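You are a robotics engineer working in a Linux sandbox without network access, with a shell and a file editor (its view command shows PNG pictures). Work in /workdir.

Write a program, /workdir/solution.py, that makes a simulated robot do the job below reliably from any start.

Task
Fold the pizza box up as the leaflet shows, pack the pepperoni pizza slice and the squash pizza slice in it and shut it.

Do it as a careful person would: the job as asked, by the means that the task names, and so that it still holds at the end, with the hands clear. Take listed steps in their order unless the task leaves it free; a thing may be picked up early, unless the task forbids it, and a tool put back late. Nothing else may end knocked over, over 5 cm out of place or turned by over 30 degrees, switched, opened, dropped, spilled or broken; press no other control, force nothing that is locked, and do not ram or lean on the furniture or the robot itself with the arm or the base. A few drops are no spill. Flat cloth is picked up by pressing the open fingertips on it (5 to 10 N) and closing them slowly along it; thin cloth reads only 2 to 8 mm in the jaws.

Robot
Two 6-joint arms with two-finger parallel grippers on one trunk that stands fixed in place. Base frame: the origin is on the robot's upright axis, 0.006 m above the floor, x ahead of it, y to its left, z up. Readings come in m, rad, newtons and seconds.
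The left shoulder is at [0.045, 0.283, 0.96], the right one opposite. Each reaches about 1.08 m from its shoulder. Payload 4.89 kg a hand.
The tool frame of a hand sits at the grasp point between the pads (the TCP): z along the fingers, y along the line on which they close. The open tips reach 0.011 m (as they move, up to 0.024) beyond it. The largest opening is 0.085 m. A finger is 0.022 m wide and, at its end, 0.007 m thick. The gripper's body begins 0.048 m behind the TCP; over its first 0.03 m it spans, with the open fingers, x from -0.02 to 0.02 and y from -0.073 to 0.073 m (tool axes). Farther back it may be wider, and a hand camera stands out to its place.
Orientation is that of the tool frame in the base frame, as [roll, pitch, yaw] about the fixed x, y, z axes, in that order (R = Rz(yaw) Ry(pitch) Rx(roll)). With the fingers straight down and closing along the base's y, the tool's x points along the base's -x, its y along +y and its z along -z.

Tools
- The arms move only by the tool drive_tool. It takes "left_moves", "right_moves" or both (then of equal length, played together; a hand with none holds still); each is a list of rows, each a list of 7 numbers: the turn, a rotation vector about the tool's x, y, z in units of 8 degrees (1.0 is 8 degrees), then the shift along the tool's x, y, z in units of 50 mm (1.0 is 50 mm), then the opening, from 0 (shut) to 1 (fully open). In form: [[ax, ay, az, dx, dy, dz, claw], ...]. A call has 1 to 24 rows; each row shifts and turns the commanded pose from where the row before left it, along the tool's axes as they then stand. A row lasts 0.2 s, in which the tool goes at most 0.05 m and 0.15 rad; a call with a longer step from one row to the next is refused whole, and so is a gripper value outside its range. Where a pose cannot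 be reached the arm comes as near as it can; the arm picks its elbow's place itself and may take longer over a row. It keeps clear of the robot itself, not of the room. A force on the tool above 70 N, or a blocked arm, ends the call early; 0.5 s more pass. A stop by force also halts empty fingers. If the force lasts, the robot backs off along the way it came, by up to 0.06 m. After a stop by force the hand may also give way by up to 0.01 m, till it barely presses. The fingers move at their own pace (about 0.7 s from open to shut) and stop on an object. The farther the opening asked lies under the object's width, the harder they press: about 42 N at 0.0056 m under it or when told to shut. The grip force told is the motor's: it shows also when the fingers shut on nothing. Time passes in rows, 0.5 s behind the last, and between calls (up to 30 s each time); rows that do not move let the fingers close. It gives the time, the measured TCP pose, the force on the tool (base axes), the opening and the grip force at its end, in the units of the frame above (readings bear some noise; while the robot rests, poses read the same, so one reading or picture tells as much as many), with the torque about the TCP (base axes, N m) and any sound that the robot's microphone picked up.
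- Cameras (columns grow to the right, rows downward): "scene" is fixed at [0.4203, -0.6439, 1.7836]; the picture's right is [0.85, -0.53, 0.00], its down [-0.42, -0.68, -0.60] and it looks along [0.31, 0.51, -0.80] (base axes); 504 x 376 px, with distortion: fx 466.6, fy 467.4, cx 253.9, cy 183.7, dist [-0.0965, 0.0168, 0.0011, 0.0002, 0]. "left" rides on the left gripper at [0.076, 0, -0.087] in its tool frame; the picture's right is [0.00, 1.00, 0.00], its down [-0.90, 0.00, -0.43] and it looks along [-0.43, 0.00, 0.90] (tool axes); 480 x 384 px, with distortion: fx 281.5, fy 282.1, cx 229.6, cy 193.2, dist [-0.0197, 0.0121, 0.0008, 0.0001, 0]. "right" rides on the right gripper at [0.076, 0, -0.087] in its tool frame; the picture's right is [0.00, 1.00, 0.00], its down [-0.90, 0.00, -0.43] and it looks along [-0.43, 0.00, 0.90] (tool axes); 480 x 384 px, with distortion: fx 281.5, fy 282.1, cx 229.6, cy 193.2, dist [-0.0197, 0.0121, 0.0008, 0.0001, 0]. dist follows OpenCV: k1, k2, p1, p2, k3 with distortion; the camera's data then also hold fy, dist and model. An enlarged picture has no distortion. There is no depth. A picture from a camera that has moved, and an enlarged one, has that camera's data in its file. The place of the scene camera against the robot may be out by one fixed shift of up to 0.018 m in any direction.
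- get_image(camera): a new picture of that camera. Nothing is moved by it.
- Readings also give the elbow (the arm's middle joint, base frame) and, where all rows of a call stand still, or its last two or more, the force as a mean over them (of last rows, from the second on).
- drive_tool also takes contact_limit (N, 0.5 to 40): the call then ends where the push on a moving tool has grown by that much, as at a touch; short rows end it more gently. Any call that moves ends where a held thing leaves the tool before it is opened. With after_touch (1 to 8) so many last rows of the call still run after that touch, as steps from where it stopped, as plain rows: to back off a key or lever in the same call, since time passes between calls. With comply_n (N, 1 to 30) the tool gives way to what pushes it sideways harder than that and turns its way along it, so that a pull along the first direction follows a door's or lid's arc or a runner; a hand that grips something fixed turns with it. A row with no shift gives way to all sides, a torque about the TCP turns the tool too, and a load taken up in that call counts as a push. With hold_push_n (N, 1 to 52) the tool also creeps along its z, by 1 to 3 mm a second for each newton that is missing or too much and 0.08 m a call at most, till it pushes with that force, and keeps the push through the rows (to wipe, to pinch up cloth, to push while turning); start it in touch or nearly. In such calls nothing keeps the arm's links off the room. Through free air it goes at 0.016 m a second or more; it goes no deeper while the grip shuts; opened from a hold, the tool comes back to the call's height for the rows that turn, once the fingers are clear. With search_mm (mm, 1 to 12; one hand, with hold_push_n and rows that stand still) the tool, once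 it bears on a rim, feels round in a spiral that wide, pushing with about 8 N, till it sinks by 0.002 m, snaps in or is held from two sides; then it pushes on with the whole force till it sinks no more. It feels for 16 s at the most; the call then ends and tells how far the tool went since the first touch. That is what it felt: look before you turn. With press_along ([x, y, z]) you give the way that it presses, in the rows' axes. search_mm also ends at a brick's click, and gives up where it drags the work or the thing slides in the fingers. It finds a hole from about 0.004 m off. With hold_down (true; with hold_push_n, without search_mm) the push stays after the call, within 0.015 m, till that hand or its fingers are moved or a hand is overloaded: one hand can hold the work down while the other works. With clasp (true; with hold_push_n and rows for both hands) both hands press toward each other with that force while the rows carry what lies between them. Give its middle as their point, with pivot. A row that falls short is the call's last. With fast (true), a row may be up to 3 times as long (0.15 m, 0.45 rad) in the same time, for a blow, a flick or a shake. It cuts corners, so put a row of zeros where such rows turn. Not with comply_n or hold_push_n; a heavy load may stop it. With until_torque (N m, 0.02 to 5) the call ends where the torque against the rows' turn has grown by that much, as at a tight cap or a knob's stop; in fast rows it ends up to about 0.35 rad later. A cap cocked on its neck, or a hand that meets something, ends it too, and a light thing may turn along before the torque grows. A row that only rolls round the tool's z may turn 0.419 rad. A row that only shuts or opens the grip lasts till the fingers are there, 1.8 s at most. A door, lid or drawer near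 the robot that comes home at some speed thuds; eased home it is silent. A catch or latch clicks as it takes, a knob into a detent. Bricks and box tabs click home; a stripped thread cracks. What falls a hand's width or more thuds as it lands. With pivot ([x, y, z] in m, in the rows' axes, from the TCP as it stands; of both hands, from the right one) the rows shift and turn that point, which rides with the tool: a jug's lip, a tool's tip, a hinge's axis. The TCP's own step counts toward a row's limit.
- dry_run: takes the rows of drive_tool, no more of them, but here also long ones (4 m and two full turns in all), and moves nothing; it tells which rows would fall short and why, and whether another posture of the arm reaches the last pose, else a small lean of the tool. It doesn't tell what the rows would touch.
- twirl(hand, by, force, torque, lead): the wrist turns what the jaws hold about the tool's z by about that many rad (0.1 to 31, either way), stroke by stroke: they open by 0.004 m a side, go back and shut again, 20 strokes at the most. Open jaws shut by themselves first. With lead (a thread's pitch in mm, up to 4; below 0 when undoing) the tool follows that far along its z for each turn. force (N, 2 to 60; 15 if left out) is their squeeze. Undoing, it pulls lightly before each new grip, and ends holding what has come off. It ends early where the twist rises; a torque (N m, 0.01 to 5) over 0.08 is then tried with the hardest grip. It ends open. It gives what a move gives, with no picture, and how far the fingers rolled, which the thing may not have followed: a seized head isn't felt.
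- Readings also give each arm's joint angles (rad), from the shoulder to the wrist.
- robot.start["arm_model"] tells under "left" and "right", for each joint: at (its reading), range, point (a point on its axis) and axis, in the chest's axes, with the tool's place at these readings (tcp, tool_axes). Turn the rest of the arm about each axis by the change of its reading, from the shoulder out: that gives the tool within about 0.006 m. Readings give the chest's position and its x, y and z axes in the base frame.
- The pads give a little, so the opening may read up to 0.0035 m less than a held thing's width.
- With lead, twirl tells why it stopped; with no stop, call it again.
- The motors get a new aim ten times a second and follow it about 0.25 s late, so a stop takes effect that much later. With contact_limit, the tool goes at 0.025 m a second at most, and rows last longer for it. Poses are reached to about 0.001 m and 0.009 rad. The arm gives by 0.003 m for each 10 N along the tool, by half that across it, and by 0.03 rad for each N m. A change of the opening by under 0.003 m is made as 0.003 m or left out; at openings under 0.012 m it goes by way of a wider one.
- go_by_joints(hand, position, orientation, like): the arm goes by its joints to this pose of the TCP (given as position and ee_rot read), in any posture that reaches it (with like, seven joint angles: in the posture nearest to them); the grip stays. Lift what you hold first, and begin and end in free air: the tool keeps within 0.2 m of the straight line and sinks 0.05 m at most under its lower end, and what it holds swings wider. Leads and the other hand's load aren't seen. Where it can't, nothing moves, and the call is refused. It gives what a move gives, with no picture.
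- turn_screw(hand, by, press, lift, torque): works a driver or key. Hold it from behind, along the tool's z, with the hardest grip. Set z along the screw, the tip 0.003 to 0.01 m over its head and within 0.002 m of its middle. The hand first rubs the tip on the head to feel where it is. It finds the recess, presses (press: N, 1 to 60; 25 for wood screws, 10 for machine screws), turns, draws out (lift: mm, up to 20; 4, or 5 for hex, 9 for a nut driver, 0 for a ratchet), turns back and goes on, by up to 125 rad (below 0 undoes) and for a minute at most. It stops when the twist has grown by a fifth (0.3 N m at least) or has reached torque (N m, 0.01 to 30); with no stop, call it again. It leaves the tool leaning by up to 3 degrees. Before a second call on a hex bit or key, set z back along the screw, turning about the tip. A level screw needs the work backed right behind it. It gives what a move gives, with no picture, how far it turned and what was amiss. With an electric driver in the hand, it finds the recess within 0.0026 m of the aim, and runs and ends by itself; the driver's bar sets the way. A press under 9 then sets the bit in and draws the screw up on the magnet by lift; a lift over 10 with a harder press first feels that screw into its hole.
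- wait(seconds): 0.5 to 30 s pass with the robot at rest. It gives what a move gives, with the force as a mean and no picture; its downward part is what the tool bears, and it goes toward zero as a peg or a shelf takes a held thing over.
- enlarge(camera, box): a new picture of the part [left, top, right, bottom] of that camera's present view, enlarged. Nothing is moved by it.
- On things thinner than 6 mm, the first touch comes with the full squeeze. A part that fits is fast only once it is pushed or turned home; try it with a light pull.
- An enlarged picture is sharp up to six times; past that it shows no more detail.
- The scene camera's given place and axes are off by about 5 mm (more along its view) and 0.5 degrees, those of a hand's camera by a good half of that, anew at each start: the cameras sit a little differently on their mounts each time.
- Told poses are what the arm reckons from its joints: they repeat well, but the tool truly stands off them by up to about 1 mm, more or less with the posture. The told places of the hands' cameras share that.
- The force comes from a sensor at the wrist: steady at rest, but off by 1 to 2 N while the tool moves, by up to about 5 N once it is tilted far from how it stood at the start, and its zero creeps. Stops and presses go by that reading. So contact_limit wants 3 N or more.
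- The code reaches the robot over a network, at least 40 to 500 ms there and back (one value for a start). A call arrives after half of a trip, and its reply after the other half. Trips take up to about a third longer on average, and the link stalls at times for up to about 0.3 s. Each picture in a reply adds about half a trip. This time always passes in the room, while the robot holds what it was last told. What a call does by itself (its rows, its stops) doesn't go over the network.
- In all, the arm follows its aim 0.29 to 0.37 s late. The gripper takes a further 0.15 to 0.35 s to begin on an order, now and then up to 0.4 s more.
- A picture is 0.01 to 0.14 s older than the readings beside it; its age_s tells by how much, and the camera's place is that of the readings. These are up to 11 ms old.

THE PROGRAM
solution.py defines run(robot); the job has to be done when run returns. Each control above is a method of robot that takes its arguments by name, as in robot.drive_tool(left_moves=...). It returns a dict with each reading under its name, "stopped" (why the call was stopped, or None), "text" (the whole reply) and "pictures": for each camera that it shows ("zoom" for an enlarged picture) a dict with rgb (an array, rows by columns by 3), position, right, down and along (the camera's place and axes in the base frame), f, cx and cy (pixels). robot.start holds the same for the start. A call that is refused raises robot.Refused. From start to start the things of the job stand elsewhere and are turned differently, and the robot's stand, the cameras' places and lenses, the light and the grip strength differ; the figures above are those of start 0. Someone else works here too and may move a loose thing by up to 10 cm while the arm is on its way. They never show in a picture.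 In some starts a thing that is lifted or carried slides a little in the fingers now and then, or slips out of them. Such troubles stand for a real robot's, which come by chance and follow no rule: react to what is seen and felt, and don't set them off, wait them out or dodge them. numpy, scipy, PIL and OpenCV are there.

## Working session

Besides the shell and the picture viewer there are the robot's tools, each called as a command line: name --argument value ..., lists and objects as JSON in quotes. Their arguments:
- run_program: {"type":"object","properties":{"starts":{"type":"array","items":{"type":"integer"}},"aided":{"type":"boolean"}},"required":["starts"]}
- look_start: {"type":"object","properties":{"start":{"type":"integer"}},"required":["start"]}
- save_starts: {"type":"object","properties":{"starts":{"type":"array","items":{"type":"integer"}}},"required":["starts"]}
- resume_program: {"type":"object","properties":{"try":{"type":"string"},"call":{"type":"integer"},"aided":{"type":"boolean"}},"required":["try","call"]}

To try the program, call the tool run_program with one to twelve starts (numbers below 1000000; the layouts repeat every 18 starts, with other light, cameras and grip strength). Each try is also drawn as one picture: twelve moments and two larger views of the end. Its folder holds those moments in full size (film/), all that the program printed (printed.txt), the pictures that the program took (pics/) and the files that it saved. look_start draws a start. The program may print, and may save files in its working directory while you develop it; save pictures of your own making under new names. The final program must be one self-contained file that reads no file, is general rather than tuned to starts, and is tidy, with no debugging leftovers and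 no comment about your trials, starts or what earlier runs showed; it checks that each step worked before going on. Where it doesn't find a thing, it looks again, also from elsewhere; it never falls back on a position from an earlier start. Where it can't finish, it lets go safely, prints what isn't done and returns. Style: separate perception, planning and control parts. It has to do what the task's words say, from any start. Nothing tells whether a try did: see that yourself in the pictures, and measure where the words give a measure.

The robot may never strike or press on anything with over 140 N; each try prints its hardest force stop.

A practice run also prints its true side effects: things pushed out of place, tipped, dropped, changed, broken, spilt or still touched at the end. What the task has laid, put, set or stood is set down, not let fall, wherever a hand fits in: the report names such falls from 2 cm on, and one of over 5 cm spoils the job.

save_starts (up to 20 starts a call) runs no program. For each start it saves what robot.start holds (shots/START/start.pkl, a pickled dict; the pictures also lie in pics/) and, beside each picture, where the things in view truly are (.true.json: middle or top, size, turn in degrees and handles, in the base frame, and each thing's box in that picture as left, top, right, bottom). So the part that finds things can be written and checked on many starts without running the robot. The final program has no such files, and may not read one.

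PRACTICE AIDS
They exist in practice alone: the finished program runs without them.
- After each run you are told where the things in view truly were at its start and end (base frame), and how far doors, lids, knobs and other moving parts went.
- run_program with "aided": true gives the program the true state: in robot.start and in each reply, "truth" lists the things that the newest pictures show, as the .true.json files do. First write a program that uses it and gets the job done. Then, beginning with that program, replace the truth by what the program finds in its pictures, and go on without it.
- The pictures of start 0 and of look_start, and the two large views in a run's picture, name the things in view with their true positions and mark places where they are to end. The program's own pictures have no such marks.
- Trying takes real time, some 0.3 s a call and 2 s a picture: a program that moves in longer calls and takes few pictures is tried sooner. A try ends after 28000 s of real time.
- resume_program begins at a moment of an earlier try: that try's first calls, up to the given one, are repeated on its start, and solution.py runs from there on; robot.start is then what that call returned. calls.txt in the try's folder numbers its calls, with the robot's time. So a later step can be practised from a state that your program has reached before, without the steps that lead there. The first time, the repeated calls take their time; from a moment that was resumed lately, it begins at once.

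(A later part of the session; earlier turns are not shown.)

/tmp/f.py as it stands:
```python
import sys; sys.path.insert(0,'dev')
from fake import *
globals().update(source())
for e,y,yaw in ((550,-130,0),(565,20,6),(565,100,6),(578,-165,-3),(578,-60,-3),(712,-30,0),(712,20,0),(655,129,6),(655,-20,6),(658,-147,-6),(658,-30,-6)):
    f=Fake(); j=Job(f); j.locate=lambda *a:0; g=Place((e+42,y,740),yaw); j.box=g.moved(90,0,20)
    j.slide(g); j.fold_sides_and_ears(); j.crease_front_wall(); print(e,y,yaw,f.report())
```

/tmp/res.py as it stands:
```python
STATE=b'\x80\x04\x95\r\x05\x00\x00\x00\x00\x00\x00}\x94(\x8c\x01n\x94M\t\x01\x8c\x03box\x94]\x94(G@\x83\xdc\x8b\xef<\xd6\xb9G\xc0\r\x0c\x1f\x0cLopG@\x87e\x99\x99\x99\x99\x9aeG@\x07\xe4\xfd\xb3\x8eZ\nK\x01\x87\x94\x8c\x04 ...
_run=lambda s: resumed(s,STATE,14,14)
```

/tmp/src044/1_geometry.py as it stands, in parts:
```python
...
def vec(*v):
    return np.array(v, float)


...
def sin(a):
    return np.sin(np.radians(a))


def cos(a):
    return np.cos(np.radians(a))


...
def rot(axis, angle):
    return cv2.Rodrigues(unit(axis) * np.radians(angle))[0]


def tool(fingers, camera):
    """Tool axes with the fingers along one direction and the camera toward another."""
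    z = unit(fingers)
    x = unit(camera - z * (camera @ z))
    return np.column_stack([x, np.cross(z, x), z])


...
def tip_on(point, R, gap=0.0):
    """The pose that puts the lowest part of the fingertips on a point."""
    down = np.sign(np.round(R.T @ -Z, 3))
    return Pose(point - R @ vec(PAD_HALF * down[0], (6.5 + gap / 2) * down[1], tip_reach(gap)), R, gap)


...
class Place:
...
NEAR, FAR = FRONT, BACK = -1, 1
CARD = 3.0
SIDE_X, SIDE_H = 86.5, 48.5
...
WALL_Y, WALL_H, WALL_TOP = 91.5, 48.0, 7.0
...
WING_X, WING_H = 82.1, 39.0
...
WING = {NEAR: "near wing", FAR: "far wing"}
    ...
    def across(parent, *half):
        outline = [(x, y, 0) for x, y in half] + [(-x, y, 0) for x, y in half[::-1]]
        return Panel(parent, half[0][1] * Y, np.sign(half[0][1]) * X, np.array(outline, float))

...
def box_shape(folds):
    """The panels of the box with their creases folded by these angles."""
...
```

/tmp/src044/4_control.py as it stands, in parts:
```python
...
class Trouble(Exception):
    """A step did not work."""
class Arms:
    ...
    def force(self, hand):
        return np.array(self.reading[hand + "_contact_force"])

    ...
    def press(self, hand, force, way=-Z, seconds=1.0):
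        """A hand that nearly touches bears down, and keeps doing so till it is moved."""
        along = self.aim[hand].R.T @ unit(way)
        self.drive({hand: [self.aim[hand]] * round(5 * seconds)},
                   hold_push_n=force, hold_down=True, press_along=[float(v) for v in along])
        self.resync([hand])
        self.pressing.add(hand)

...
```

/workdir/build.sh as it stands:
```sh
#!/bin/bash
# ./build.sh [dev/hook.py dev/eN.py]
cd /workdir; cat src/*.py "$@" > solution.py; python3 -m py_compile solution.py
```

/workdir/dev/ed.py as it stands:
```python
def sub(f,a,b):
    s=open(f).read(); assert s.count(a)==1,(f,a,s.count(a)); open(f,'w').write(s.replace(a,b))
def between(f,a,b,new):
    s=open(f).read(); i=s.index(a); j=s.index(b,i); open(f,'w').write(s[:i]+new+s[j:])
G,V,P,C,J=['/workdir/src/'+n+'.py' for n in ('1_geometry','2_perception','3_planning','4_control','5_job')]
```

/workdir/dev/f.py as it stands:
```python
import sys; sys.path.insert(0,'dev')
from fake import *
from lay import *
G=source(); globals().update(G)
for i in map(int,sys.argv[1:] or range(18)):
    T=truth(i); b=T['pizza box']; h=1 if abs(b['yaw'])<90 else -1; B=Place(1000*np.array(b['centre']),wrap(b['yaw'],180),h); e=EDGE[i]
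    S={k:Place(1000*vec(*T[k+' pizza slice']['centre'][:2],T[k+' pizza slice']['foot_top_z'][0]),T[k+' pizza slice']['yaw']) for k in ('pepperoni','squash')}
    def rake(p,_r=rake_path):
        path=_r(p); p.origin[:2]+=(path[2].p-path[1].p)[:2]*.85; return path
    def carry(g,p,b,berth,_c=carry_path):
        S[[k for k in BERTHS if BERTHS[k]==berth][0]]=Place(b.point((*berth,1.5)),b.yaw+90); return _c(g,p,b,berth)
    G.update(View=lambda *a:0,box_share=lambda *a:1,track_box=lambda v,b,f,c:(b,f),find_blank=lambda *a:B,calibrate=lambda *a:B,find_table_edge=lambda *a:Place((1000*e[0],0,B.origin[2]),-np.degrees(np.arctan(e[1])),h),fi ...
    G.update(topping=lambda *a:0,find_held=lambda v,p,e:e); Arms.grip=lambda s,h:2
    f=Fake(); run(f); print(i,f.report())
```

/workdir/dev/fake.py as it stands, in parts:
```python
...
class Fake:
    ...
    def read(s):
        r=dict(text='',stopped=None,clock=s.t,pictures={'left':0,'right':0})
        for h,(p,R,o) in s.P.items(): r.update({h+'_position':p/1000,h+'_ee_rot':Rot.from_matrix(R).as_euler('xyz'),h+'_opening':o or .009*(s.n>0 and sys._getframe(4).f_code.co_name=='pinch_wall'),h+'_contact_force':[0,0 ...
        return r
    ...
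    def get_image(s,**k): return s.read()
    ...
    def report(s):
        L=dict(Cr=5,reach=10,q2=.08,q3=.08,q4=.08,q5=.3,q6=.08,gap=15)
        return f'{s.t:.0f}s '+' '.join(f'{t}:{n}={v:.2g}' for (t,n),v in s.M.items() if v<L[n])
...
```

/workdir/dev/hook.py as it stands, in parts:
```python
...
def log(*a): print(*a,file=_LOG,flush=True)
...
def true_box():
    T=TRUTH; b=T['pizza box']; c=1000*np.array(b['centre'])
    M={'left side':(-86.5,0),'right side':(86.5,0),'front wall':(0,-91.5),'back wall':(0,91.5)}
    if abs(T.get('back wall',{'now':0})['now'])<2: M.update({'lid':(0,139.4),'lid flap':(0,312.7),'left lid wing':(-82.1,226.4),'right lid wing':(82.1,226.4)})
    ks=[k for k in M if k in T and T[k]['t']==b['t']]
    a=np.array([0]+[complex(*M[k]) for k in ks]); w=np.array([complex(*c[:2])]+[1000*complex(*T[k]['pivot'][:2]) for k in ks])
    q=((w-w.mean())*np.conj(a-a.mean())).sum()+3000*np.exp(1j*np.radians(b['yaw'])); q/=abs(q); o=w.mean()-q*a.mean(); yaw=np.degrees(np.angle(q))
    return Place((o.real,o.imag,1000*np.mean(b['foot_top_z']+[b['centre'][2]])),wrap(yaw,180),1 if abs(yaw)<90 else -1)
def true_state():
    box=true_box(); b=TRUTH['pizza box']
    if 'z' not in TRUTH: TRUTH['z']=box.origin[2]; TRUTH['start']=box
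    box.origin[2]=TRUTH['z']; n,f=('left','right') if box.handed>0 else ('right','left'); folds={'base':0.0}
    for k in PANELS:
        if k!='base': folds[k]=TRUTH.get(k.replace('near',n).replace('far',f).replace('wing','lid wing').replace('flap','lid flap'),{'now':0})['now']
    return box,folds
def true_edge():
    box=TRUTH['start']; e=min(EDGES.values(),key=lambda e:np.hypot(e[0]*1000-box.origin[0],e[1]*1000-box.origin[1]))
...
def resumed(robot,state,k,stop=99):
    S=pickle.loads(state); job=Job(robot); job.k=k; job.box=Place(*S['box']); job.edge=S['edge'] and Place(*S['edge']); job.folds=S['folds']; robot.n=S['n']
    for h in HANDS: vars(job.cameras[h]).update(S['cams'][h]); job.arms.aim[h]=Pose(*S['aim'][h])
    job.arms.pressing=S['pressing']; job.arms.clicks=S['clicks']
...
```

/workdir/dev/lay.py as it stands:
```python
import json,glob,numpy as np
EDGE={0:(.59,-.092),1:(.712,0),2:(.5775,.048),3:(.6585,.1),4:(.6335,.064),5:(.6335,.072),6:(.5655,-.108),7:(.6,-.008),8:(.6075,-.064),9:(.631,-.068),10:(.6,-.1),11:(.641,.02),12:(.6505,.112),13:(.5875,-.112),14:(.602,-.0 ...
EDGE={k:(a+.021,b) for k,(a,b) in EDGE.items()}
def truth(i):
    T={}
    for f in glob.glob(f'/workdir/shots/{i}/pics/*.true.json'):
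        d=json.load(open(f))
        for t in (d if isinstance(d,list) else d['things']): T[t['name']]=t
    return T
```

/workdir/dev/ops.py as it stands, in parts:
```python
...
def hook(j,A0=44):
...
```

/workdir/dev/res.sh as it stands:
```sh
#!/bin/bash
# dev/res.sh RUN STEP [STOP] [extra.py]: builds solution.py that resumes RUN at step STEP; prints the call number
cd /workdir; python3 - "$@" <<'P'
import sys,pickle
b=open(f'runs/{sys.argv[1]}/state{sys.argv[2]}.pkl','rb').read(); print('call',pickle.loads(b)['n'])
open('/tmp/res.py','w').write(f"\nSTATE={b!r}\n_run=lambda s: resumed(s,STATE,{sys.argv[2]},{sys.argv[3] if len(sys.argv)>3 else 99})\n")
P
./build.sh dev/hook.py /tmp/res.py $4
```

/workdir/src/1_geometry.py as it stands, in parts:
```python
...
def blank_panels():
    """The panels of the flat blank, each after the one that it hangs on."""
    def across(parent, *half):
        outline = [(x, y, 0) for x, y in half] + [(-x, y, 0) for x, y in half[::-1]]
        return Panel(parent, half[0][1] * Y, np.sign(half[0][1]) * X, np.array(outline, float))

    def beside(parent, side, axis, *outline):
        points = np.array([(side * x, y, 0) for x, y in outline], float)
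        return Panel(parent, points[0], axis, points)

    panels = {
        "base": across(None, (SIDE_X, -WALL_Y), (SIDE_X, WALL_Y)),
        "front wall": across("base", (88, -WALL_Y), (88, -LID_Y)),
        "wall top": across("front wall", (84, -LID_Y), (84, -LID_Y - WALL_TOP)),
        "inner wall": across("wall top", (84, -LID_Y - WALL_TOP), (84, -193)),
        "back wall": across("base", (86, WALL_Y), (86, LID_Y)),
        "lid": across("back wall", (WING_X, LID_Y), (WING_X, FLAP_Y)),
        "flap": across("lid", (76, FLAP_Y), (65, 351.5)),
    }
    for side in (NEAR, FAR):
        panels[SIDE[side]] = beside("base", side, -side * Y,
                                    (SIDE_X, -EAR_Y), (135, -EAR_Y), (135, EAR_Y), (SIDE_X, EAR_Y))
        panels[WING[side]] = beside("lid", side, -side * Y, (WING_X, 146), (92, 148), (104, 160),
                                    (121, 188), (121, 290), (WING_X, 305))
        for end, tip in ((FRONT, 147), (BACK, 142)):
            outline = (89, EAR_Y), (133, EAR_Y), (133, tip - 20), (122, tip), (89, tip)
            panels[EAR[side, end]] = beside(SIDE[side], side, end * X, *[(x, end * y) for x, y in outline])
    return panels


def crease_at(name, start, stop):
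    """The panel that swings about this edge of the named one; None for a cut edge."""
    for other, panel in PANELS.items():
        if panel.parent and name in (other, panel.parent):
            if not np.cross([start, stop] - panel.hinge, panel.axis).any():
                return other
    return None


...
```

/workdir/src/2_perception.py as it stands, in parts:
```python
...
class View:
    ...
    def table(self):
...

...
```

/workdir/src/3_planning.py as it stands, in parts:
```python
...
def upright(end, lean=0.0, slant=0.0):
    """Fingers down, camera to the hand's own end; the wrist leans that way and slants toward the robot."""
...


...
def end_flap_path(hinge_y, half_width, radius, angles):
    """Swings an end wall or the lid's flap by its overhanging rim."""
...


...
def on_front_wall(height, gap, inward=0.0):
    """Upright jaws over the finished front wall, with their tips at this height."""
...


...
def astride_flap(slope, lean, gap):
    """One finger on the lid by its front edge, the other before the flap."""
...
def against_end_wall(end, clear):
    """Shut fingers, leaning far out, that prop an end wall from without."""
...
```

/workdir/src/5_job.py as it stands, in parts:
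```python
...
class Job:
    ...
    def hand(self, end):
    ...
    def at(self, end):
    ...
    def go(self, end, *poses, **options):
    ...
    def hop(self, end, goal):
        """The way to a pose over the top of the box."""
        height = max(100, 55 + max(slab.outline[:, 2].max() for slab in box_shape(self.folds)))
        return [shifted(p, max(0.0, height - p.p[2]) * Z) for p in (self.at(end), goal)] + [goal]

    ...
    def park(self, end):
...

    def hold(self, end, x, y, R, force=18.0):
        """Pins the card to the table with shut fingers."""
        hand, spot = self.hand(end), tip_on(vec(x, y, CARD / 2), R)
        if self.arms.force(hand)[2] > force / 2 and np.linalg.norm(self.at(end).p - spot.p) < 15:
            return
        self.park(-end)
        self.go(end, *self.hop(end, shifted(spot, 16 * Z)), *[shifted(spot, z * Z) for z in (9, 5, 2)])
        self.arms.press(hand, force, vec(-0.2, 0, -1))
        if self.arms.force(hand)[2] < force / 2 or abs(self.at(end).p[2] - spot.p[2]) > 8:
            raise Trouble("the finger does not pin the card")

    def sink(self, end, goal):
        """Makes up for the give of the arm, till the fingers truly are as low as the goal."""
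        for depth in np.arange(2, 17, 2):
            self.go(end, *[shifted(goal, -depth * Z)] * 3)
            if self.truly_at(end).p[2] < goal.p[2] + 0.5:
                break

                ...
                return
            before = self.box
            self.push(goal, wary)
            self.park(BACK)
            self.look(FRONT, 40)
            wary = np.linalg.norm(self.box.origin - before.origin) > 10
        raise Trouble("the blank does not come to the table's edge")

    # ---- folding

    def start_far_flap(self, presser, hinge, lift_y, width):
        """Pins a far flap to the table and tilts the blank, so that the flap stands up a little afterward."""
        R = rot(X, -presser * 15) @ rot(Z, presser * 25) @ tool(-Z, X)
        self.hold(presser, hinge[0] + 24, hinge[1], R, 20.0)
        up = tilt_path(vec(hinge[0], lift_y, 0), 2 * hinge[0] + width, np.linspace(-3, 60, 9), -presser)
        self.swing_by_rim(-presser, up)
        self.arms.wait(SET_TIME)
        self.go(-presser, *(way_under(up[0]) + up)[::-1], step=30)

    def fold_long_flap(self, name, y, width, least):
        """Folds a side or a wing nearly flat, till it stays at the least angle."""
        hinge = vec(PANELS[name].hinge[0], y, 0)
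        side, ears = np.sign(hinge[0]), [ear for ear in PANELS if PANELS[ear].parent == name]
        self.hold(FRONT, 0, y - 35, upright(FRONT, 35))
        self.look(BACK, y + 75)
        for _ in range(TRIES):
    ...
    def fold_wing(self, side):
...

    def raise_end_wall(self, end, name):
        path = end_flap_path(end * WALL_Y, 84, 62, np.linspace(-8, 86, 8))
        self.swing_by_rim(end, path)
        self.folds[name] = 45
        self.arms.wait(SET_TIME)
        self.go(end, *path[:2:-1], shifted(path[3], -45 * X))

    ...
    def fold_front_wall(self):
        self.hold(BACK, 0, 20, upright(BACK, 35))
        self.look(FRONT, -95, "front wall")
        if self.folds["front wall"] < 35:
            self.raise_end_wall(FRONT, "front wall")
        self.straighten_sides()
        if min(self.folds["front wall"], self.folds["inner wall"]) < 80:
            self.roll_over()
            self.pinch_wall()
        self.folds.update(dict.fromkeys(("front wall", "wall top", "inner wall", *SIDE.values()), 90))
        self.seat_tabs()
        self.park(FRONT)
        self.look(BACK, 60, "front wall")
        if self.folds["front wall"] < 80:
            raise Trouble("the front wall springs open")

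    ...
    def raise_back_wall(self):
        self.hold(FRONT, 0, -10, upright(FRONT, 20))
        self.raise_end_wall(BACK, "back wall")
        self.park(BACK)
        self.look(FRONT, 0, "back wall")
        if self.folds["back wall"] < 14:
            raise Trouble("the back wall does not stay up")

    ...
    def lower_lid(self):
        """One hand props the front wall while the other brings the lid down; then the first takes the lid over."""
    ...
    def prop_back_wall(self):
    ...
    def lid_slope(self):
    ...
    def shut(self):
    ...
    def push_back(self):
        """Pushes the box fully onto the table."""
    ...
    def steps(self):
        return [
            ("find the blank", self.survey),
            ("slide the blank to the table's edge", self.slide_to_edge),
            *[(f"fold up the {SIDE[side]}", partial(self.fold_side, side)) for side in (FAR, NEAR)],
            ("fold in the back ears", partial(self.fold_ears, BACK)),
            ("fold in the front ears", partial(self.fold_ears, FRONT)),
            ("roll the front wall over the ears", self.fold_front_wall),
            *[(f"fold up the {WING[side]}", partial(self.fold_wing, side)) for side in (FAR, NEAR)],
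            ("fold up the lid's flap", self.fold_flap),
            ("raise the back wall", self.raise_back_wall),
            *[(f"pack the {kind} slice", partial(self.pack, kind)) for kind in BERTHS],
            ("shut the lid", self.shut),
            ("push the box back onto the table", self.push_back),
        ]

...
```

View /workdir/v/a.png

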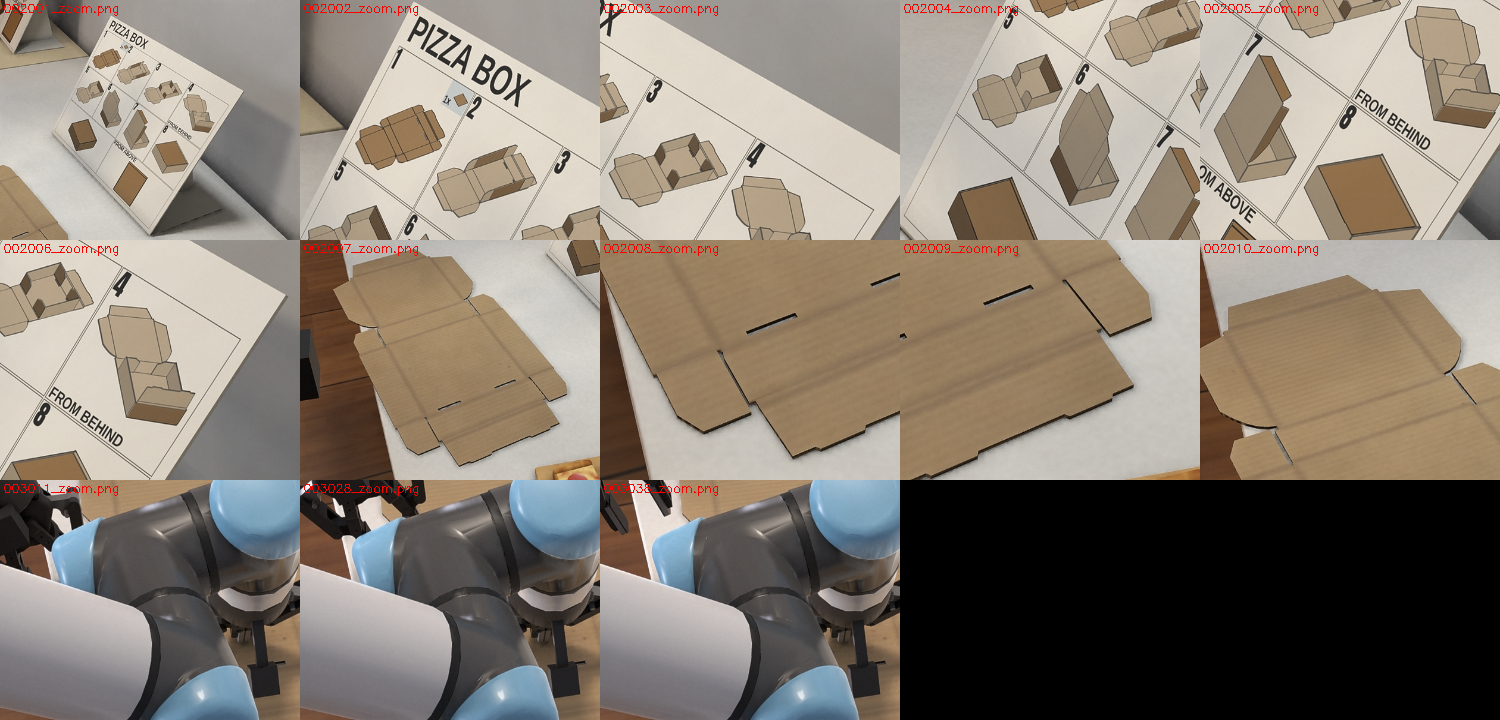

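```bash
cd /workdir && cat > /tmp/e.py <<'E'
exec(open('/workdir/dev/ed.py').read())
between(J,'    def prop_back_wall(self):','    def lid_slope(self):','''    def tuck_flap(self):
        """One hand props the back wall while the other bends the flap in and guides it down behind the front wall."""
        self.go(BACK, *self.hop(BACK, against_end_wall(BACK, 30)))
        self.go(BACK, against_end_wall(BACK, 0), step=8)
        for stage in ((19, 35, 26), (19, 48, 19), (14, 48, 19), (8, 48, 19), (4, 22, 19), (0, 0, 19)):
            self.go(FRONT, *[astride_flap(*stage)] * 2, step=6)
        self.go(BACK, against_end_wall(BACK, 30), step=15)
        self.folds.update({"lid": 90, "flap": 90})

''')
between(J,'    def shut(self):','    def push_back(self):','''    def shut(self):
        if self.lid_slope() > 10:
            self.lower_lid()
            self.tuck_flap()
        self.go(FRONT, *[on_front_wall(z, 0, 5) for z in (85, 85, 70, 58, 53)])
        self.arms.press(self.hand(FRONT), 12)
        if self.lid_slope() > 3:
            raise Trouble("the lid does not stay down")

''')
E
python3 /tmp/e.py; rm -rf backup_v1; cp -r src backup_v1
python3 dev/sum.py 044 | cut -c1-260 | grep -v '^   '; awk '/== 7/,/== 11/' runs/044_start33/log.txt | cut -c1-120
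```

```text
044_start10 3:RS93,LS92,mv6,0,-2 4:RB96,LB95 5:RF83,LF86 (click, click) 6:WT91 8:RW94,LW92 9:FL78 10:BW36,LD-11 
044_start11 3:RS94,LS93 4:RB96,LB94 5:RF85,LF85 (click, click) 6:WT91 7:mv-8,3,-1 8:RW96,LW94 9:FL78 10:BW35,LD-13 (11:left-tool) 
044_start12 3:RS94,LS93,mv7,-1,-2 4:RB96,LB94 5:RF86,LF82 (click, click) 6:WT93 8:RW94,LW95 9:FL77 10:BW35,LD-11 
044_start13 3:RS94,LS94,mv6,1,-2 4:RB94,LB92 5:RF83,LF86 (click, click) 6:WT93 8:RW95,LW94 9:FL78 10:BW35,LD-12 (12:left-tool) 13:BW87,LD90,FL89 err [2.4, 2.8, 0.4]
044_start14 3:RS93,LS93,mv6,0,-2 4:RB96,LB94 5:RF86,LF84 (click, click) 6:WT90 7:mv-6,2,-1 8:RW95,LW96 9:FL78 10:BW35,LD-12 13:BW87,LD90,FL88 err [1.9, 1.7, 0.2]
044_start18 3:RS94,LS93 4:RB95,LB93 5:RF85,LF85 (click, click) 6:WT92 8:RW95,LW95 9:FL76 10:BW35,LD-10 13:BW87,LD92,FL87 err [0.7, 1.1, 0.2]
044_start19 3:RS94,LS94,mv7,0,-2 4:RB96,LB94 5:RF83,LF86 (click, click) 6:WT91 8:RW94,LW95 9:FL78 10:BW35,LD-12 13:BW87,LD90,FL88 err [2.2, 4.1, 0.7]
044_start26 3:RS94,LS94,mv6,0,-2 4:RB97,LB95 5:RF84,LF87 (click, click) 6:WT91 8:RW95,LW96 9:FL77 10:BW35,LD-14 13:BW87,LD90,FL88 err [2.3, 2.5, 0.6]
044_start27 3:RS94,LS94,mv6,0,-2 4:RB94,LB93 5:RF84,LF85 (click, click) 6:WT93 7:mv-6,1,-1 8:RW93,LW94 9:FL78 10:BW36,LD-10 13:BW87,LD90,FL89 err [1.6, 3.0, 0.4]
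044_start33 3:RS94,LS93,mv6,0,-1 4:RB93,LB93 5:RF84,LF84 (click, click) 6:WT92 7:mv-6,3,-1 8:RW94,LW95 9:FL77 10:BW35,LD-13 
== 7 fold up the far wing call 126 t 299.0
129 hold LD-0 RW-0 piz[641,-1,752,5,2] L[-1,1,21]
131 swing_by_rim LW3 RW55 piz[686,2,825,5,59]
133 start_far_flap RW16 piz[642,0,778,4,17]
134 fly LD-2 RW22 piz[635,0,749,4,0]
136 hold piz[635,0,751,4,1]
137 hold LD0 piz[636,0,753,4,3] R[0,0,19]
141 fold_long_flap RW145 L[5,0,2]
142 sink RW153 L[0,0,7]
143 sink RW159 L[-1,0,6]
145 fold_long_flap RW94
== 8 fold up the near wing call 147 t 359.6
150 swing_by_rim LW152 L[-4,0,3]
151 sink LW157 L[0,0,6]
152 sink LW162 L[1,-2,6]
154 fold_long_flap LW95
== 9 fold up the lid's flap call 156 t 382.1
158 hold piz[635,0,749,4,0]
159 hold piz[635,0,751,4,1]
160 hold piz[635,0,753,4,3] R[1,0,22]
162 swing_by_rim FL134
164 fold_flap FL77
166 fly piz[634,0,749,4,0]
  look err [ 0.7 -3.3 -0.1] f 70/77
== 10 raise the back wall call 168 t 414.0
170 hold R[2,1,17]
172 swing_by_rim BW89 LD-30 piz[636,-1,749,3,0] L[-6,6,-1]
174 raise_end_wall BW35 LD-13
176 fly piz[634,-1,749,3,0]
  look err [ 1.2 -3.8  0.3] bw 26/35
== 11 pack the pepperoni slice call 178 t 445.9
```

```bash
cd /workdir && cat > /tmp/e.py <<'E'
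exec(open('/workdir/dev/ed.py').read())
sub(G,'''    """The panels of the flat blank, each after the one that it hangs on."""''',
'''    """The panels of the flat blank, each after the one that it hangs on.

    The box can rock on its back crease, so the angles of the base and the back wall are those against the table.
    """''')
sub(G,'''across(None, (SIDE_X, -WALL_Y), (SIDE_X, WALL_Y)),''','''across(None, (SIDE_X, WALL_Y), (SIDE_X, -WALL_Y))._replace(axis=-X),''')
sub(G,'''"back wall": across("base",''','''"back wall": across(None,''')
sub(G,'''        if panel.parent and name in (other, panel.parent):
            if not np.cross([start, stop] - panel.hinge, panel.axis).any():
                return other
''','''        if name in (other, panel.parent) and not np.cross([start, stop] - panel.hinge, panel.axis).any():
            return other
''')
sub(P,'''# ---- folding

''','''# ---- folding

def pinning_path(x, y, R, slope):
    """A fingertip comes down on the base or the lid, which rocks about the back crease from this slope."""
    arm = y - WALL_Y
    spots = [(WALL_Y + arm * cos(a), 16 + abs(arm) * sin(a)) for a in np.arange(0, 1.3 * slope + 1, 8)[::-1]]
    return [tip_on(vec(x, along, CARD / 2 + up), R) for along, up in [*spots, (y, 9), (y, 5), (y, 2)]]


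''')
between(J,'    def hold(self, end, x, y, R, force=18.0):','    def sink(self','''    def hold(self, end, x, y, R, force=18.0):
        """Pins the card to the table with shut fingers."""
        hand, spot = self.hand(end), tip_on(vec(x, y, CARD / 2), R)
        if self.arms.force(hand)[2] > force / 2 and np.linalg.norm(self.at(end).p - spot.p) < 15:
            return
        down, up = ("base", "back wall") if y < WALL_Y else ("back wall", "base")
        path = pinning_path(x, y, R, self.folds[down])
        if self.folds["base"] < 10:
            self.park(-end)
        self.go(end, *self.hop(end, path[0]), *path[1:])
        self.arms.press(hand, force, vec(-0.2, 0, -1))
        if self.folds[down] > 10:
            self.folds.update({down: 0.0, up: self.folds[down]})
        if self.arms.force(hand)[2] < force / 2 or abs(self.at(end).p[2] - spot.p[2]) > 8:
            raise Trouble("the finger does not pin the card")

''')
sub(J,'''    def raise_end_wall(self, end, name):
        path = end_flap_path(end * WALL_Y, 84, 62, np.linspace(-8, 86, 8))
''','''    def raise_end_wall(self, end, name, half_width, radius):
        path = end_flap_path(end * WALL_Y, half_width, radius, np.linspace(-8, 86, 8))
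''')
sub(J,'self.raise_end_wall(FRONT, "front wall")','self.raise_end_wall(FRONT, "front wall", 84, 62)')
sub(J,'self.raise_end_wall(BACK, "back wall")','self.raise_end_wall(BACK, "back wall", WING_X + WING_H, 110)')
sub(J,'''            ("raise the back wall", self.raise_back_wall),
''','')
sub(J,'''            *[(f"fold up the {WING[side]}"''','''            ("raise the back wall", self.raise_back_wall),
            *[(f"fold up the {WING[side]}"''')
E
python3 /tmp/e.py; python3 dev/f.py | awk 'NF>2'
```

```text
1 572s fold_side/fold_long_flap:reach=2.8 fold_flap/hold:reach=1.4 fold_flap/look:reach=1.4
16 591s fold_flap/hold:reach=2.6 fold_flap/look:reach=2.6
```

```bash
cd /workdir && cat > /tmp/e.py <<'E'
exec(open('/workdir/dev/ed.py').read())
H='/workdir/dev/hook.py'
sub(H,"""    ks=[k for k in M if k in T and T[k]['t']==b['t']]
    a=np.array([0]+""","""    ct=cos(b.get('tilt',0)) if T.get('back wall',{'now':0})['now']>9 else 1
    M={k:(x,91.5+(y-91.5)*ct) for k,(x,y) in M.items()}
    ks=[k for k in M if k in T and T[k]['t']==b['t']]
    a=np.array([91.5j*(1-ct)]+""")
sub(H,"""    return box,folds
""","""    if folds['back wall']>9: folds['base']=b.get('tilt',0); folds['back wall']-=folds['base']
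    return box,folds
""")
E
python3 /tmp/e.py; cat > dev/e_rock.py <<'E'

def st(tag):
    b,f=true_state(); log(f"** {tag}: base{f['base']:.1f} BW{f['back wall']:.1f} LD{f['lid']:.1f} FL{f['flap']:.1f} W{f['near wing']:.0f},{f['far wing']:.0f}",b.origin[:2],round(b.yaw,1)); S_.get_image(camera='scene')
def _run(s):
    global S_; S_=s
    j=resumed(s,STATE,7,7); A=j.arms; st('start')
    j.raise_back_wall(); st('raised')
    j.folds['back wall']=true_state()[1]['back wall']
    R = rot(X, -15) @ rot(Z, 25) @ tool(-Z, X)
    j.hold(BACK,WING_X+24,255,R,20.); st('pinned')
    j.start_far_flap(BACK, vec(WING_X, 255, 0), 205, WING_H); st('tilted')
    j.folds.update({WING[FAR]: 21})
    j.hold(FRONT, 0, 205, upright(FRONT, 35)); st('handed over')
    j.fold_long_flap(WING[FAR], 240, WING_H, 88); st('far')
    j.fold_wing(NEAR); st('near')
    j.go(FRONT,*pinning_path(0,205,upright(FRONT,35),35)[-4::-1],step=10); st('let go')
    j.hold(FRONT, 0, -10, upright(FRONT, 20)); st('base pinned')
E
dev/res.sh 044_start33 7 7 dev/e_rock.py
```

```text
call 126
```

resume_program --try "044_start33" --call 126 --aided true

```text
start 33: the program ran to its end; ended at 349 s after 19 calls; force stops 0; side effects: pizza box right dust is still touched; picture: runs/047_start33/film.png
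truly, at the start (base frame, m): pizza box middle [0.741, 0.014, 0.749], turned 16.0 degrees; pepperoni pizza slice middle [0.863, -0.304, 0.767], turned -86.0 degrees; pizza box inside top [0.74, 0.015, 0.75], turned 16.0 degrees; squash pizza slice middle [0.963, -0.305, 0.767], turned -93.0 degrees; pizza box left lid wing middle [0.582, 0.207, 0.749], turned to 0.0 degrees (shut 90.0, open 0.0); pizza box left back ear middle [0.603, 0.095, 0.749], turned to 0.0 degrees (shut 90.0, open 0.0); pizza box lid middle [0.679, 0.231, 0.749], turned to 0.0 degrees (shut 90.0, open 0.0); pizza box back wall middle [0.709, 0.125, 0.749], turned to -0.0 degrees (shut 90.0, open 0.0); pizza box left side middle [0.634, -0.016, 0.749], turned to 0.0 degrees (shut 90.0, open 0.0); pizza box lid flap middle [0.651, 0.333, 0.749], turned to 0.0 degrees (shut 90.0, open 0.0); pizza box left front ear middle [0.666, -0.129, 0.749], turned to -0.0 degrees (shut 90.0, open 0.0); pizza box right lid wing middle [0.776, 0.262, 0.749], turned to 0.0 degrees (shut 90.0, open 0.0); pizza box right back ear middle [0.816, 0.154, 0.749], turned to 0.0 degrees (shut 90.0, open 0.0); pizza box inner wall middle [0.787, -0.15, 0.749], turned to 0.0 degrees (shut 90.0, open 0.0); pizza box wall top middle [0.779, -0.124, 0.749], turned to -0.0 degrees (shut 90.0, open 0.0); pizza box front wall middle [0.772, -0.098, 0.749], turned to -0.0 degrees (shut 90.0, open 0.0)
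truly, at the end (base frame, m): pizza box middle [0.641, 0.009, 0.792], turned 3.0 degrees; pepperoni pizza slice middle [0.863, -0.304, 0.767], turned -86.0 degrees; pizza box inside top [0.641, 0.012, 0.792], turned 3.0 degrees; squash pizza slice middle [0.963, -0.305, 0.767], turned -93.0 degrees; pizza box right lid wing middle [0.729, 0.233, 0.749], turned to -0.0 degrees (shut 90.0, open 0.0); pizza box lid middle [0.629, 0.225, 0.749], turned to -0.0 degrees (shut 90.0, open 0.0); pizza box lid flap middle [0.623, 0.33, 0.749], turned to 0.3 degrees (shut 90.0, open 0.0); pizza box right back ear middle [0.695, 0.1, 0.771], turned to 91.9 degrees (shut 90.0, open 0.0); pizza box back wall middle [0.635, 0.114, 0.749], turned to 28.1 degrees (shut 90.0, open 0.0); pizza box left lid wing middle [0.528, 0.222, 0.751], turned to 6.3 degrees (shut 90.0, open 0.0); pizza box left back ear middle [0.577, 0.094, 0.771], turned to 92.3 degrees (shut 90.0, open 0.0); pizza box left side middle [0.554, 0.016, 0.813], turned to 91.5 degrees (shut 90.0, open 0.0); pizza box right side middle [0.726, 0.025, 0.813], turned to 91.6 degrees (shut 90.0, open 0.0); pizza box wall top middle [0.644, -0.046, 0.876], turned to 92.5 degrees (shut 90.0, open 0.0); pizza box inner wall middle [0.644, -0.054, 0.853], turned to 86.6 degrees (shut 90.0, open 0.0); pizza box front wall middle [0.644, -0.06, 0.856], turned to 89.4 degrees (shut 90.0, open 0.0)
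truly, parts that move: pizza box left lid wing turns from 90 (shut) to 0 (open) degrees: 0 at the start, 0 to 17.5 on the way, 6.3 at the end; pizza box left back ear turns from 90 (shut) to 0 (open) degrees: 0 at the start, -69 to 160.5 on the way, 92.3 at the end; pizza box lid turns from 90 (shut) to 0 (open) degrees: 0 at the start, -8.5 to 0 on the way, -0 at the end; pizza box back wall turns from 90 (shut) to 0 (open) degrees: -0 at the start, -0 to 84.7 on the way, 28.1 at the end; pizza box left side turns from 90 (shut) to 0 (open) degrees: 0 at the start, 0 to 157.9 on the way, 91.5 at the end; pizza box lid flap turns from 90 (shut) to 0 (open) degrees: 0 at the start, 0 to 0.3 on the way, 0.3 at the end; pizza box left front ear turns from 90 (shut) to 0 (open) degrees: -0 at the start, -69 to 145.5 on the way, 89.6 at the end; pizza box right lid wing turns from 90 (shut) to 0 (open) degrees: 0 at the start, 0 to 4.8 on the way, -0 at the end
CRASH
```

```bash
cd /workdir && cat runs/047*/log.txt | cut -c1-140; ls runs/047*/pics | grep -v json | tr '\n' ' '
```

```text
0 run LS92 RS92 LF90 RF90 LB93 RB92 FW89 WT92 IW87 BW2 piz[641,-2,749,5,0] pep[863,-304,767,-86,0] squ[963,-305,767,-93,0]
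** start: base0.0 BW2.3 LD-1.3 FL0.0 W-0,0 [640.6  -1.6] 4.8
130 hold R[-1,0,19]
132 swing_by_rim BW85 LD-8 LW17 L[-6,4,-2]
133 raise_end_wall piz[643,-2,749,4,0]
134 raise_end_wall BW34 LD-1 LW6
136 fly piz[641,-2,749,3,0]
  look err [ 1.6 -3.  -0. ]
** raised: base0.0 BW33.4 LD-0.7 FL0.1 W6,1 [641.2  -1.8] 3.2
142 hold BW28 piz[641,8,790,3,27]
143 hold piz[641,9,792,3,28] L[0,0,19]
** pinned: base28.0 BW0.1 LD-0.0 FL0.3 W6,-0 [641.2  -1.3] 3.1
145 swing_by_rim >>right hand out of reach, approached as far as the arm can: row 13 (row 13: the arm would meet the other arm; short by 0.0
TROUBLE a pose is out of reach
Traceback (most recent call last):
  File "solution.py", line 1540, in run
    try: _run(s)
         ~~~~^^^
  File "solution.py", line 1556, in _run
    j.start_far_flap(BACK, vec(WING_X, 255, 0), 205, WING_H); st('tilted')
    ~~~~~~~~~~~~~~~~^^^^^^^^^^^^^^^^^^^^^^^^^^^^^^^^^^^^^^^^
  File "solution.py", line 1114, in start_far_flap
    self.swing_by_rim(-presser, up)
    ~~~~~~~~~~~~~~~~~^^^^^^^^^^^^^^
  File "solution.py", line 999, in swing_by_rim
    self.go(end, *self.hop(end, outside))
    ~~~~~~~^^^^^^^^^^^^^^^^^^^^^^^^^^^^^^
  File "solution.py", line 958, in go
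    return self.arms.drive({hand: [steepened(hand, self.box.pose(p)) for p in poses]}, **options)
           ~~~~~~~~~~~~~~~^^^^^^^^^^^^^^^^^^^^^^^^^^^^^^^^^^^^^^^^^^^^^^^^^^^^^^^^^^^^^^^^^^^^^^^
  File "solution.py", line 913, in drive
    raise Trouble("a pose is out of reach")
<run_path>.Trouble: a pose is out of reach

159_left.png 160_scene.png 173_right.png 174_scene.png 179_scene.png 
```

```bash
cd /workdir && grep "^145" runs/047*/log.txt; python3 - <<'E'
import cv2,numpy as np
ims=[cv2.resize(cv2.imread('/workdir/runs/047_start33/pics/'+f),(504,376)) for f in ('173_right.png','174_scene.png','179_scene.png')]
import glob
f=sorted(glob.glob('/workdir/runs/047_start33/film/*'))[-1]; a=cv2.imread(f); print(a.shape); ims.append(cv2.resize(a,(504,376)))
cv2.imwrite('/workdir/v/a.png',np.vstack([np.hstack(ims[:2]),np.hstack(ims[2:])]))
E
```

```text
145 swing_by_rim >>right hand out of reach, approached as far as the arm can: row 13 (row 13: the arm would meet the other arm; short by 0.024 m and 0.087 rad)
(400, 640, 3)
```

View /workdir/v/a.png

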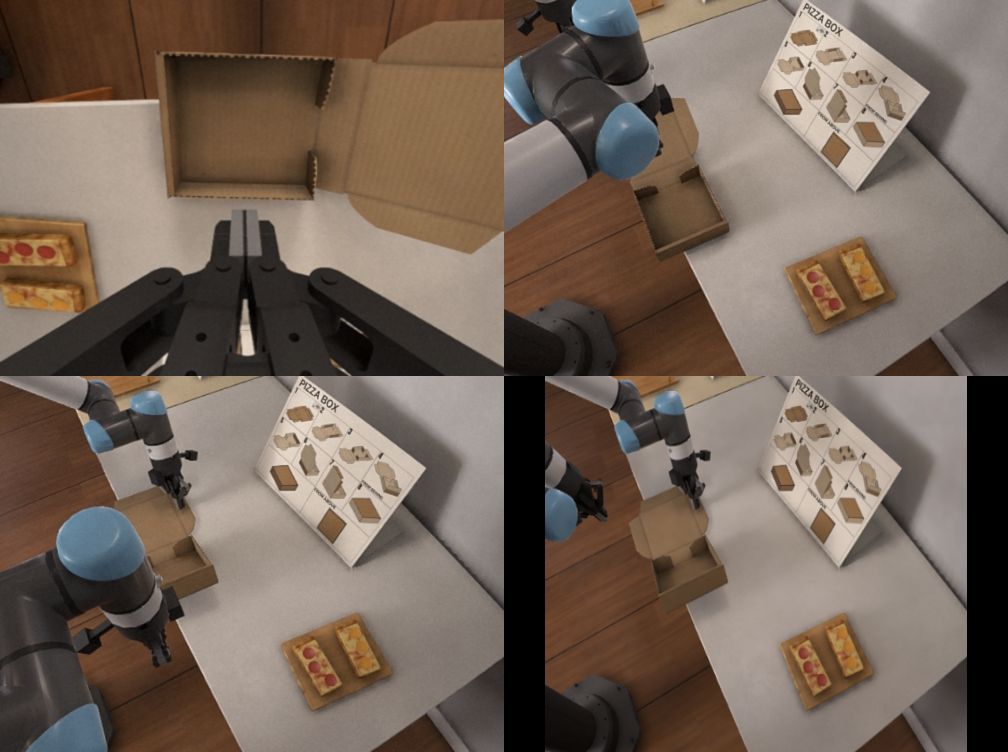

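```bash
cd /workdir && cat > /tmp/g.py <<'E'
import re
s=open('/workdir/dev/f.py').read().replace("print(i,f.report())","print(i,' '.join(f'{t}={v:.0f}' for (t,n),v in f.M.items() if n=='gap' and v<60))")
exec(s)
E
python3 /tmp/g.py 15; cat > /tmp/e.py <<'E'
exec(open('/workdir/dev/ed.py').read())
sub(J,'''        height = max(100, 55 + max(slab.outline[:, 2].max() for slab in box_shape(self.folds)))''',
'''        height = max(100, 55 + max(slab.outline[:, 2].max() for slab in box_shape({**self.folds, "base": 0})))''')
E
python3 /tmp/e.py; python3 /tmp/g.py 15 6 17; dev/res.sh 044_start33 7 7 dev/e_rock.py
```

```text
15 fold_side/start_far_flap=45 fold_long_flap/hold=57 fold_long_flap/look=58 fold_side/fold_long_flap=33 sink=33 fold_ears=47 roll_over=53 pinch_wall=53 fold_wing/start_far_flap=39 fold_wing/fold_long_flap=34 fold_flap/hold=36 fold_flap=44
15 fold_side/start_far_flap=45 fold_long_flap/hold=57 fold_long_flap/look=58 fold_side/fold_long_flap=33 sink=33 fold_ears=47 roll_over=53 pinch_wall=53 fold_wing/start_far_flap=39 fold_wing/fold_long_flap=34 fold_flap=44
6 fold_long_flap/hold=57 fold_long_flap/look=58 fold_side/fold_long_flap=33 sink=33 fold_ears=47 roll_over=53 pinch_wall=53 fold_wing/start_far_flap=20 fold_wing/fold_long_flap=34 fold_flap=44
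17 fold_side/start_far_flap=39 fold_long_flap/hold=57 fold_long_flap/look=58 fold_side/fold_long_flap=33 sink=33 fold_ears=47 roll_over=53 pinch_wall=53 fold_wing/start_far_flap=52 fold_wing/fold_long_flap=34 fold_flap=44
call 126
```

resume_program --try "044_start33" --call 126 --aided true

```text
start 33: the program ran to its end; ended at 426 s after 52 calls; force stops 0; side effects: pizza box is still touched; picture: runs/048_start33/film.png
truly, at the start (base frame, m): pizza box middle [0.741, 0.014, 0.749], turned 16.0 degrees; pepperoni pizza slice middle [0.863, -0.304, 0.767], turned -86.0 degrees; pizza box inside top [0.74, 0.015, 0.75], turned 16.0 degrees; squash pizza slice middle [0.963, -0.305, 0.767], turned -93.0 degrees; pizza box left lid wing middle [0.582, 0.207, 0.749], turned to 0.0 degrees (shut 90.0, open 0.0); pizza box left back ear middle [0.603, 0.095, 0.749], turned to 0.0 degrees (shut 90.0, open 0.0); pizza box lid middle [0.679, 0.231, 0.749], turned to 0.0 degrees (shut 90.0, open 0.0); pizza box back wall middle [0.709, 0.125, 0.749], turned to -0.0 degrees (shut 90.0, open 0.0); pizza box left side middle [0.634, -0.016, 0.749], turned to 0.0 degrees (shut 90.0, open 0.0); pizza box lid flap middle [0.651, 0.333, 0.749], turned to 0.0 degrees (shut 90.0, open 0.0); pizza box left front ear middle [0.666, -0.129, 0.749], turned to -0.0 degrees (shut 90.0, open 0.0); pizza box right lid wing middle [0.776, 0.262, 0.749], turned to 0.0 degrees (shut 90.0, open 0.0); pizza box right back ear middle [0.816, 0.154, 0.749], turned to 0.0 degrees (shut 90.0, open 0.0); pizza box inner wall middle [0.787, -0.15, 0.749], turned to 0.0 degrees (shut 90.0, open 0.0); pizza box wall top middle [0.779, -0.124, 0.749], turned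 to -0.0 degrees (shut 90.0, open 0.0); pizza box front wall middle [0.772, -0.098, 0.749], turned to -0.0 degrees (shut 90.0, open 0.0)
truly, at the end (base frame, m): pizza box middle [0.637, 0.0, 0.749], turned 2.0 degrees; pepperoni pizza slice middle [0.863, -0.304, 0.767], turned -86.0 degrees; pizza box inside top [0.637, 0.002, 0.75], turned 2.0 degrees; squash pizza slice middle [0.963, -0.305, 0.767], turned -93.0 degrees; pizza box inner wall middle [0.641, -0.085, 0.773], turned to 86.7 degrees (shut 90.0, open 0.0); pizza box wall top middle [0.641, -0.088, 0.796], turned to 92.5 degrees (shut 90.0, open 0.0); pizza box front wall middle [0.641, -0.092, 0.773], turned to 89.4 degrees (shut 90.0, open 0.0); pizza box right side middle [0.723, 0.004, 0.773], turned to 91.5 degrees (shut 90.0, open 0.0); pizza box left side middle [0.552, -0.004, 0.773], turned to 91.5 degrees (shut 90.0, open 0.0); pizza box right back ear middle [0.692, 0.09, 0.772], turned to 91.9 degrees (shut 90.0, open 0.0); pizza box left back ear middle [0.575, 0.085, 0.772], turned to 92.1 degrees (shut 90.0, open 0.0); pizza box back wall middle [0.632, 0.113, 0.76], turned to 28.6 degrees (shut 90.0, open 0.0); pizza box lid flap middle [0.624, 0.305, 0.86], turned to 0.3 degrees (shut 90.0, open 0.0); pizza box lid middle [0.628, 0.211, 0.811], turned to -1.2 degrees (shut 90.0, open 0.0); pizza box right lid wing middle [0.71, 0.208, 0.829], turned to 92.3 degrees (shut 90.0, open 0.0); pizza box left lid wing middle [0.548, 0.201, 0.829], turned to 93.8 degrees (shut 90.0, open 0.0)
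truly, parts that move: pizza box left lid wing turns from 90 (shut) to 0 (open) degrees: 0 at the start, 0 to 160.6 on the way, 93.8 at the end; pizza box left back ear turns from 90 (shut) to 0 (open) degrees: 0 at the start, 0 to 92.8 on the way, 92.1 at the end; pizza box lid turns from 90 (shut) to 0 (open) degrees: 0 at the start, -8.7 to 0 on the way, -1.2 at the end; pizza box back wall turns from 90 (shut) to 0 (open) degrees: -0 at the start, -0 to 84.3 on the way, 28.6 at the end; pizza box left side turns from 90 (shut) to 0 (open) degrees: 0 at the start, 0 to 91.5 on the way, 91.5 at the end; pizza box lid flap turns from 90 (shut) to 0 (open) degrees: 0 at the start, 0 to 0.3 on the way, 0.3 at the end; pizza box left front ear turns from 90 (shut) to 0 (open) degrees: -0 at the start, -0 to -0 on the way, -0 at the end; pizza box right lid wing turns from 90 (shut) to 0 (open) degrees: 0 at the start, 0 to 158.8 on the way, 92.3 at the end
```

```bash
cd /workdir && tail -n +10 runs/048*/log.txt | grep -v '^    \|^  File' | cut -c1-170; python3 - <<'E'
import cv2,numpy as np,glob
fs=sorted(glob.glob('/workdir/runs/048_start33/pics/*.png'))[5:]
ims=[cv2.resize(cv2.imread(f),(378,282)) for f in fs]
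for i,f in zip(ims,fs): cv2.putText(i,f.split('/')[-1],(3,12),0,.4,(0,0,255),1)
while len(ims)%4: ims.append(ims[0]*0)
cv2.imwrite('/workdir/v/a.png',np.vstack([np.hstack(ims[r:r+4]) for r in range(0,len(ims),4)]))
E
```

```text
143 hold piz[641,10,792,3,28] L[-1,0,20]
** pinned: base28.0 BW0.0 LD-0.0 FL0.3 W8,-0 [641.2  -1.1] 3.1
146 swing_by_rim BW30 LW9 RW54 piz[719,15,845,3,63]
148 start_far_flap LW8 RW17 piz[655,13,818,2,34]
** tilted: base34.0 BW-3.8 LD-0.4 FL0.3 W8,17 [656.6  -2.1] 6.4
150 hold RW2 piz[639,13,798,2,31]
151 hold RW-0 piz[637,13,795,2,30] R[-2,0,20]
** handed over: base30.0 BW0.3 LD0.0 FL0.3 W8,-0 [637.5   0.6] 2.2
153 fly RW10
157 fold_long_flap RW148 L[2,1,4]
158 sink RW158 L[-2,1,6]
160 fold_long_flap RW92
** far: base30.0 BW0.3 LD0.0 FL0.3 W8,92 [638.1   0.6] 3.1
166 swing_by_rim LW154 L[-4,0,2]
167 sink LW161 L[1,1,5]
169 fold_long_flap LW94
** near: base30.0 BW0.3 LD0.0 FL0.3 W94,92 [637.1   1. ] 2.4
173 _run piz[637,4,774,2,16]
174 _run piz[637,0,749,2,0]
** let go: base0.0 BW28.6 LD-1.2 FL0.3 W94,92 [637.2   0.2] 2.5
177 hold R[1,1,18]
** base pinned: base0.0 BW28.6 LD-1.2 FL0.3 W94,92 [637.2   0.2] 2.5
```

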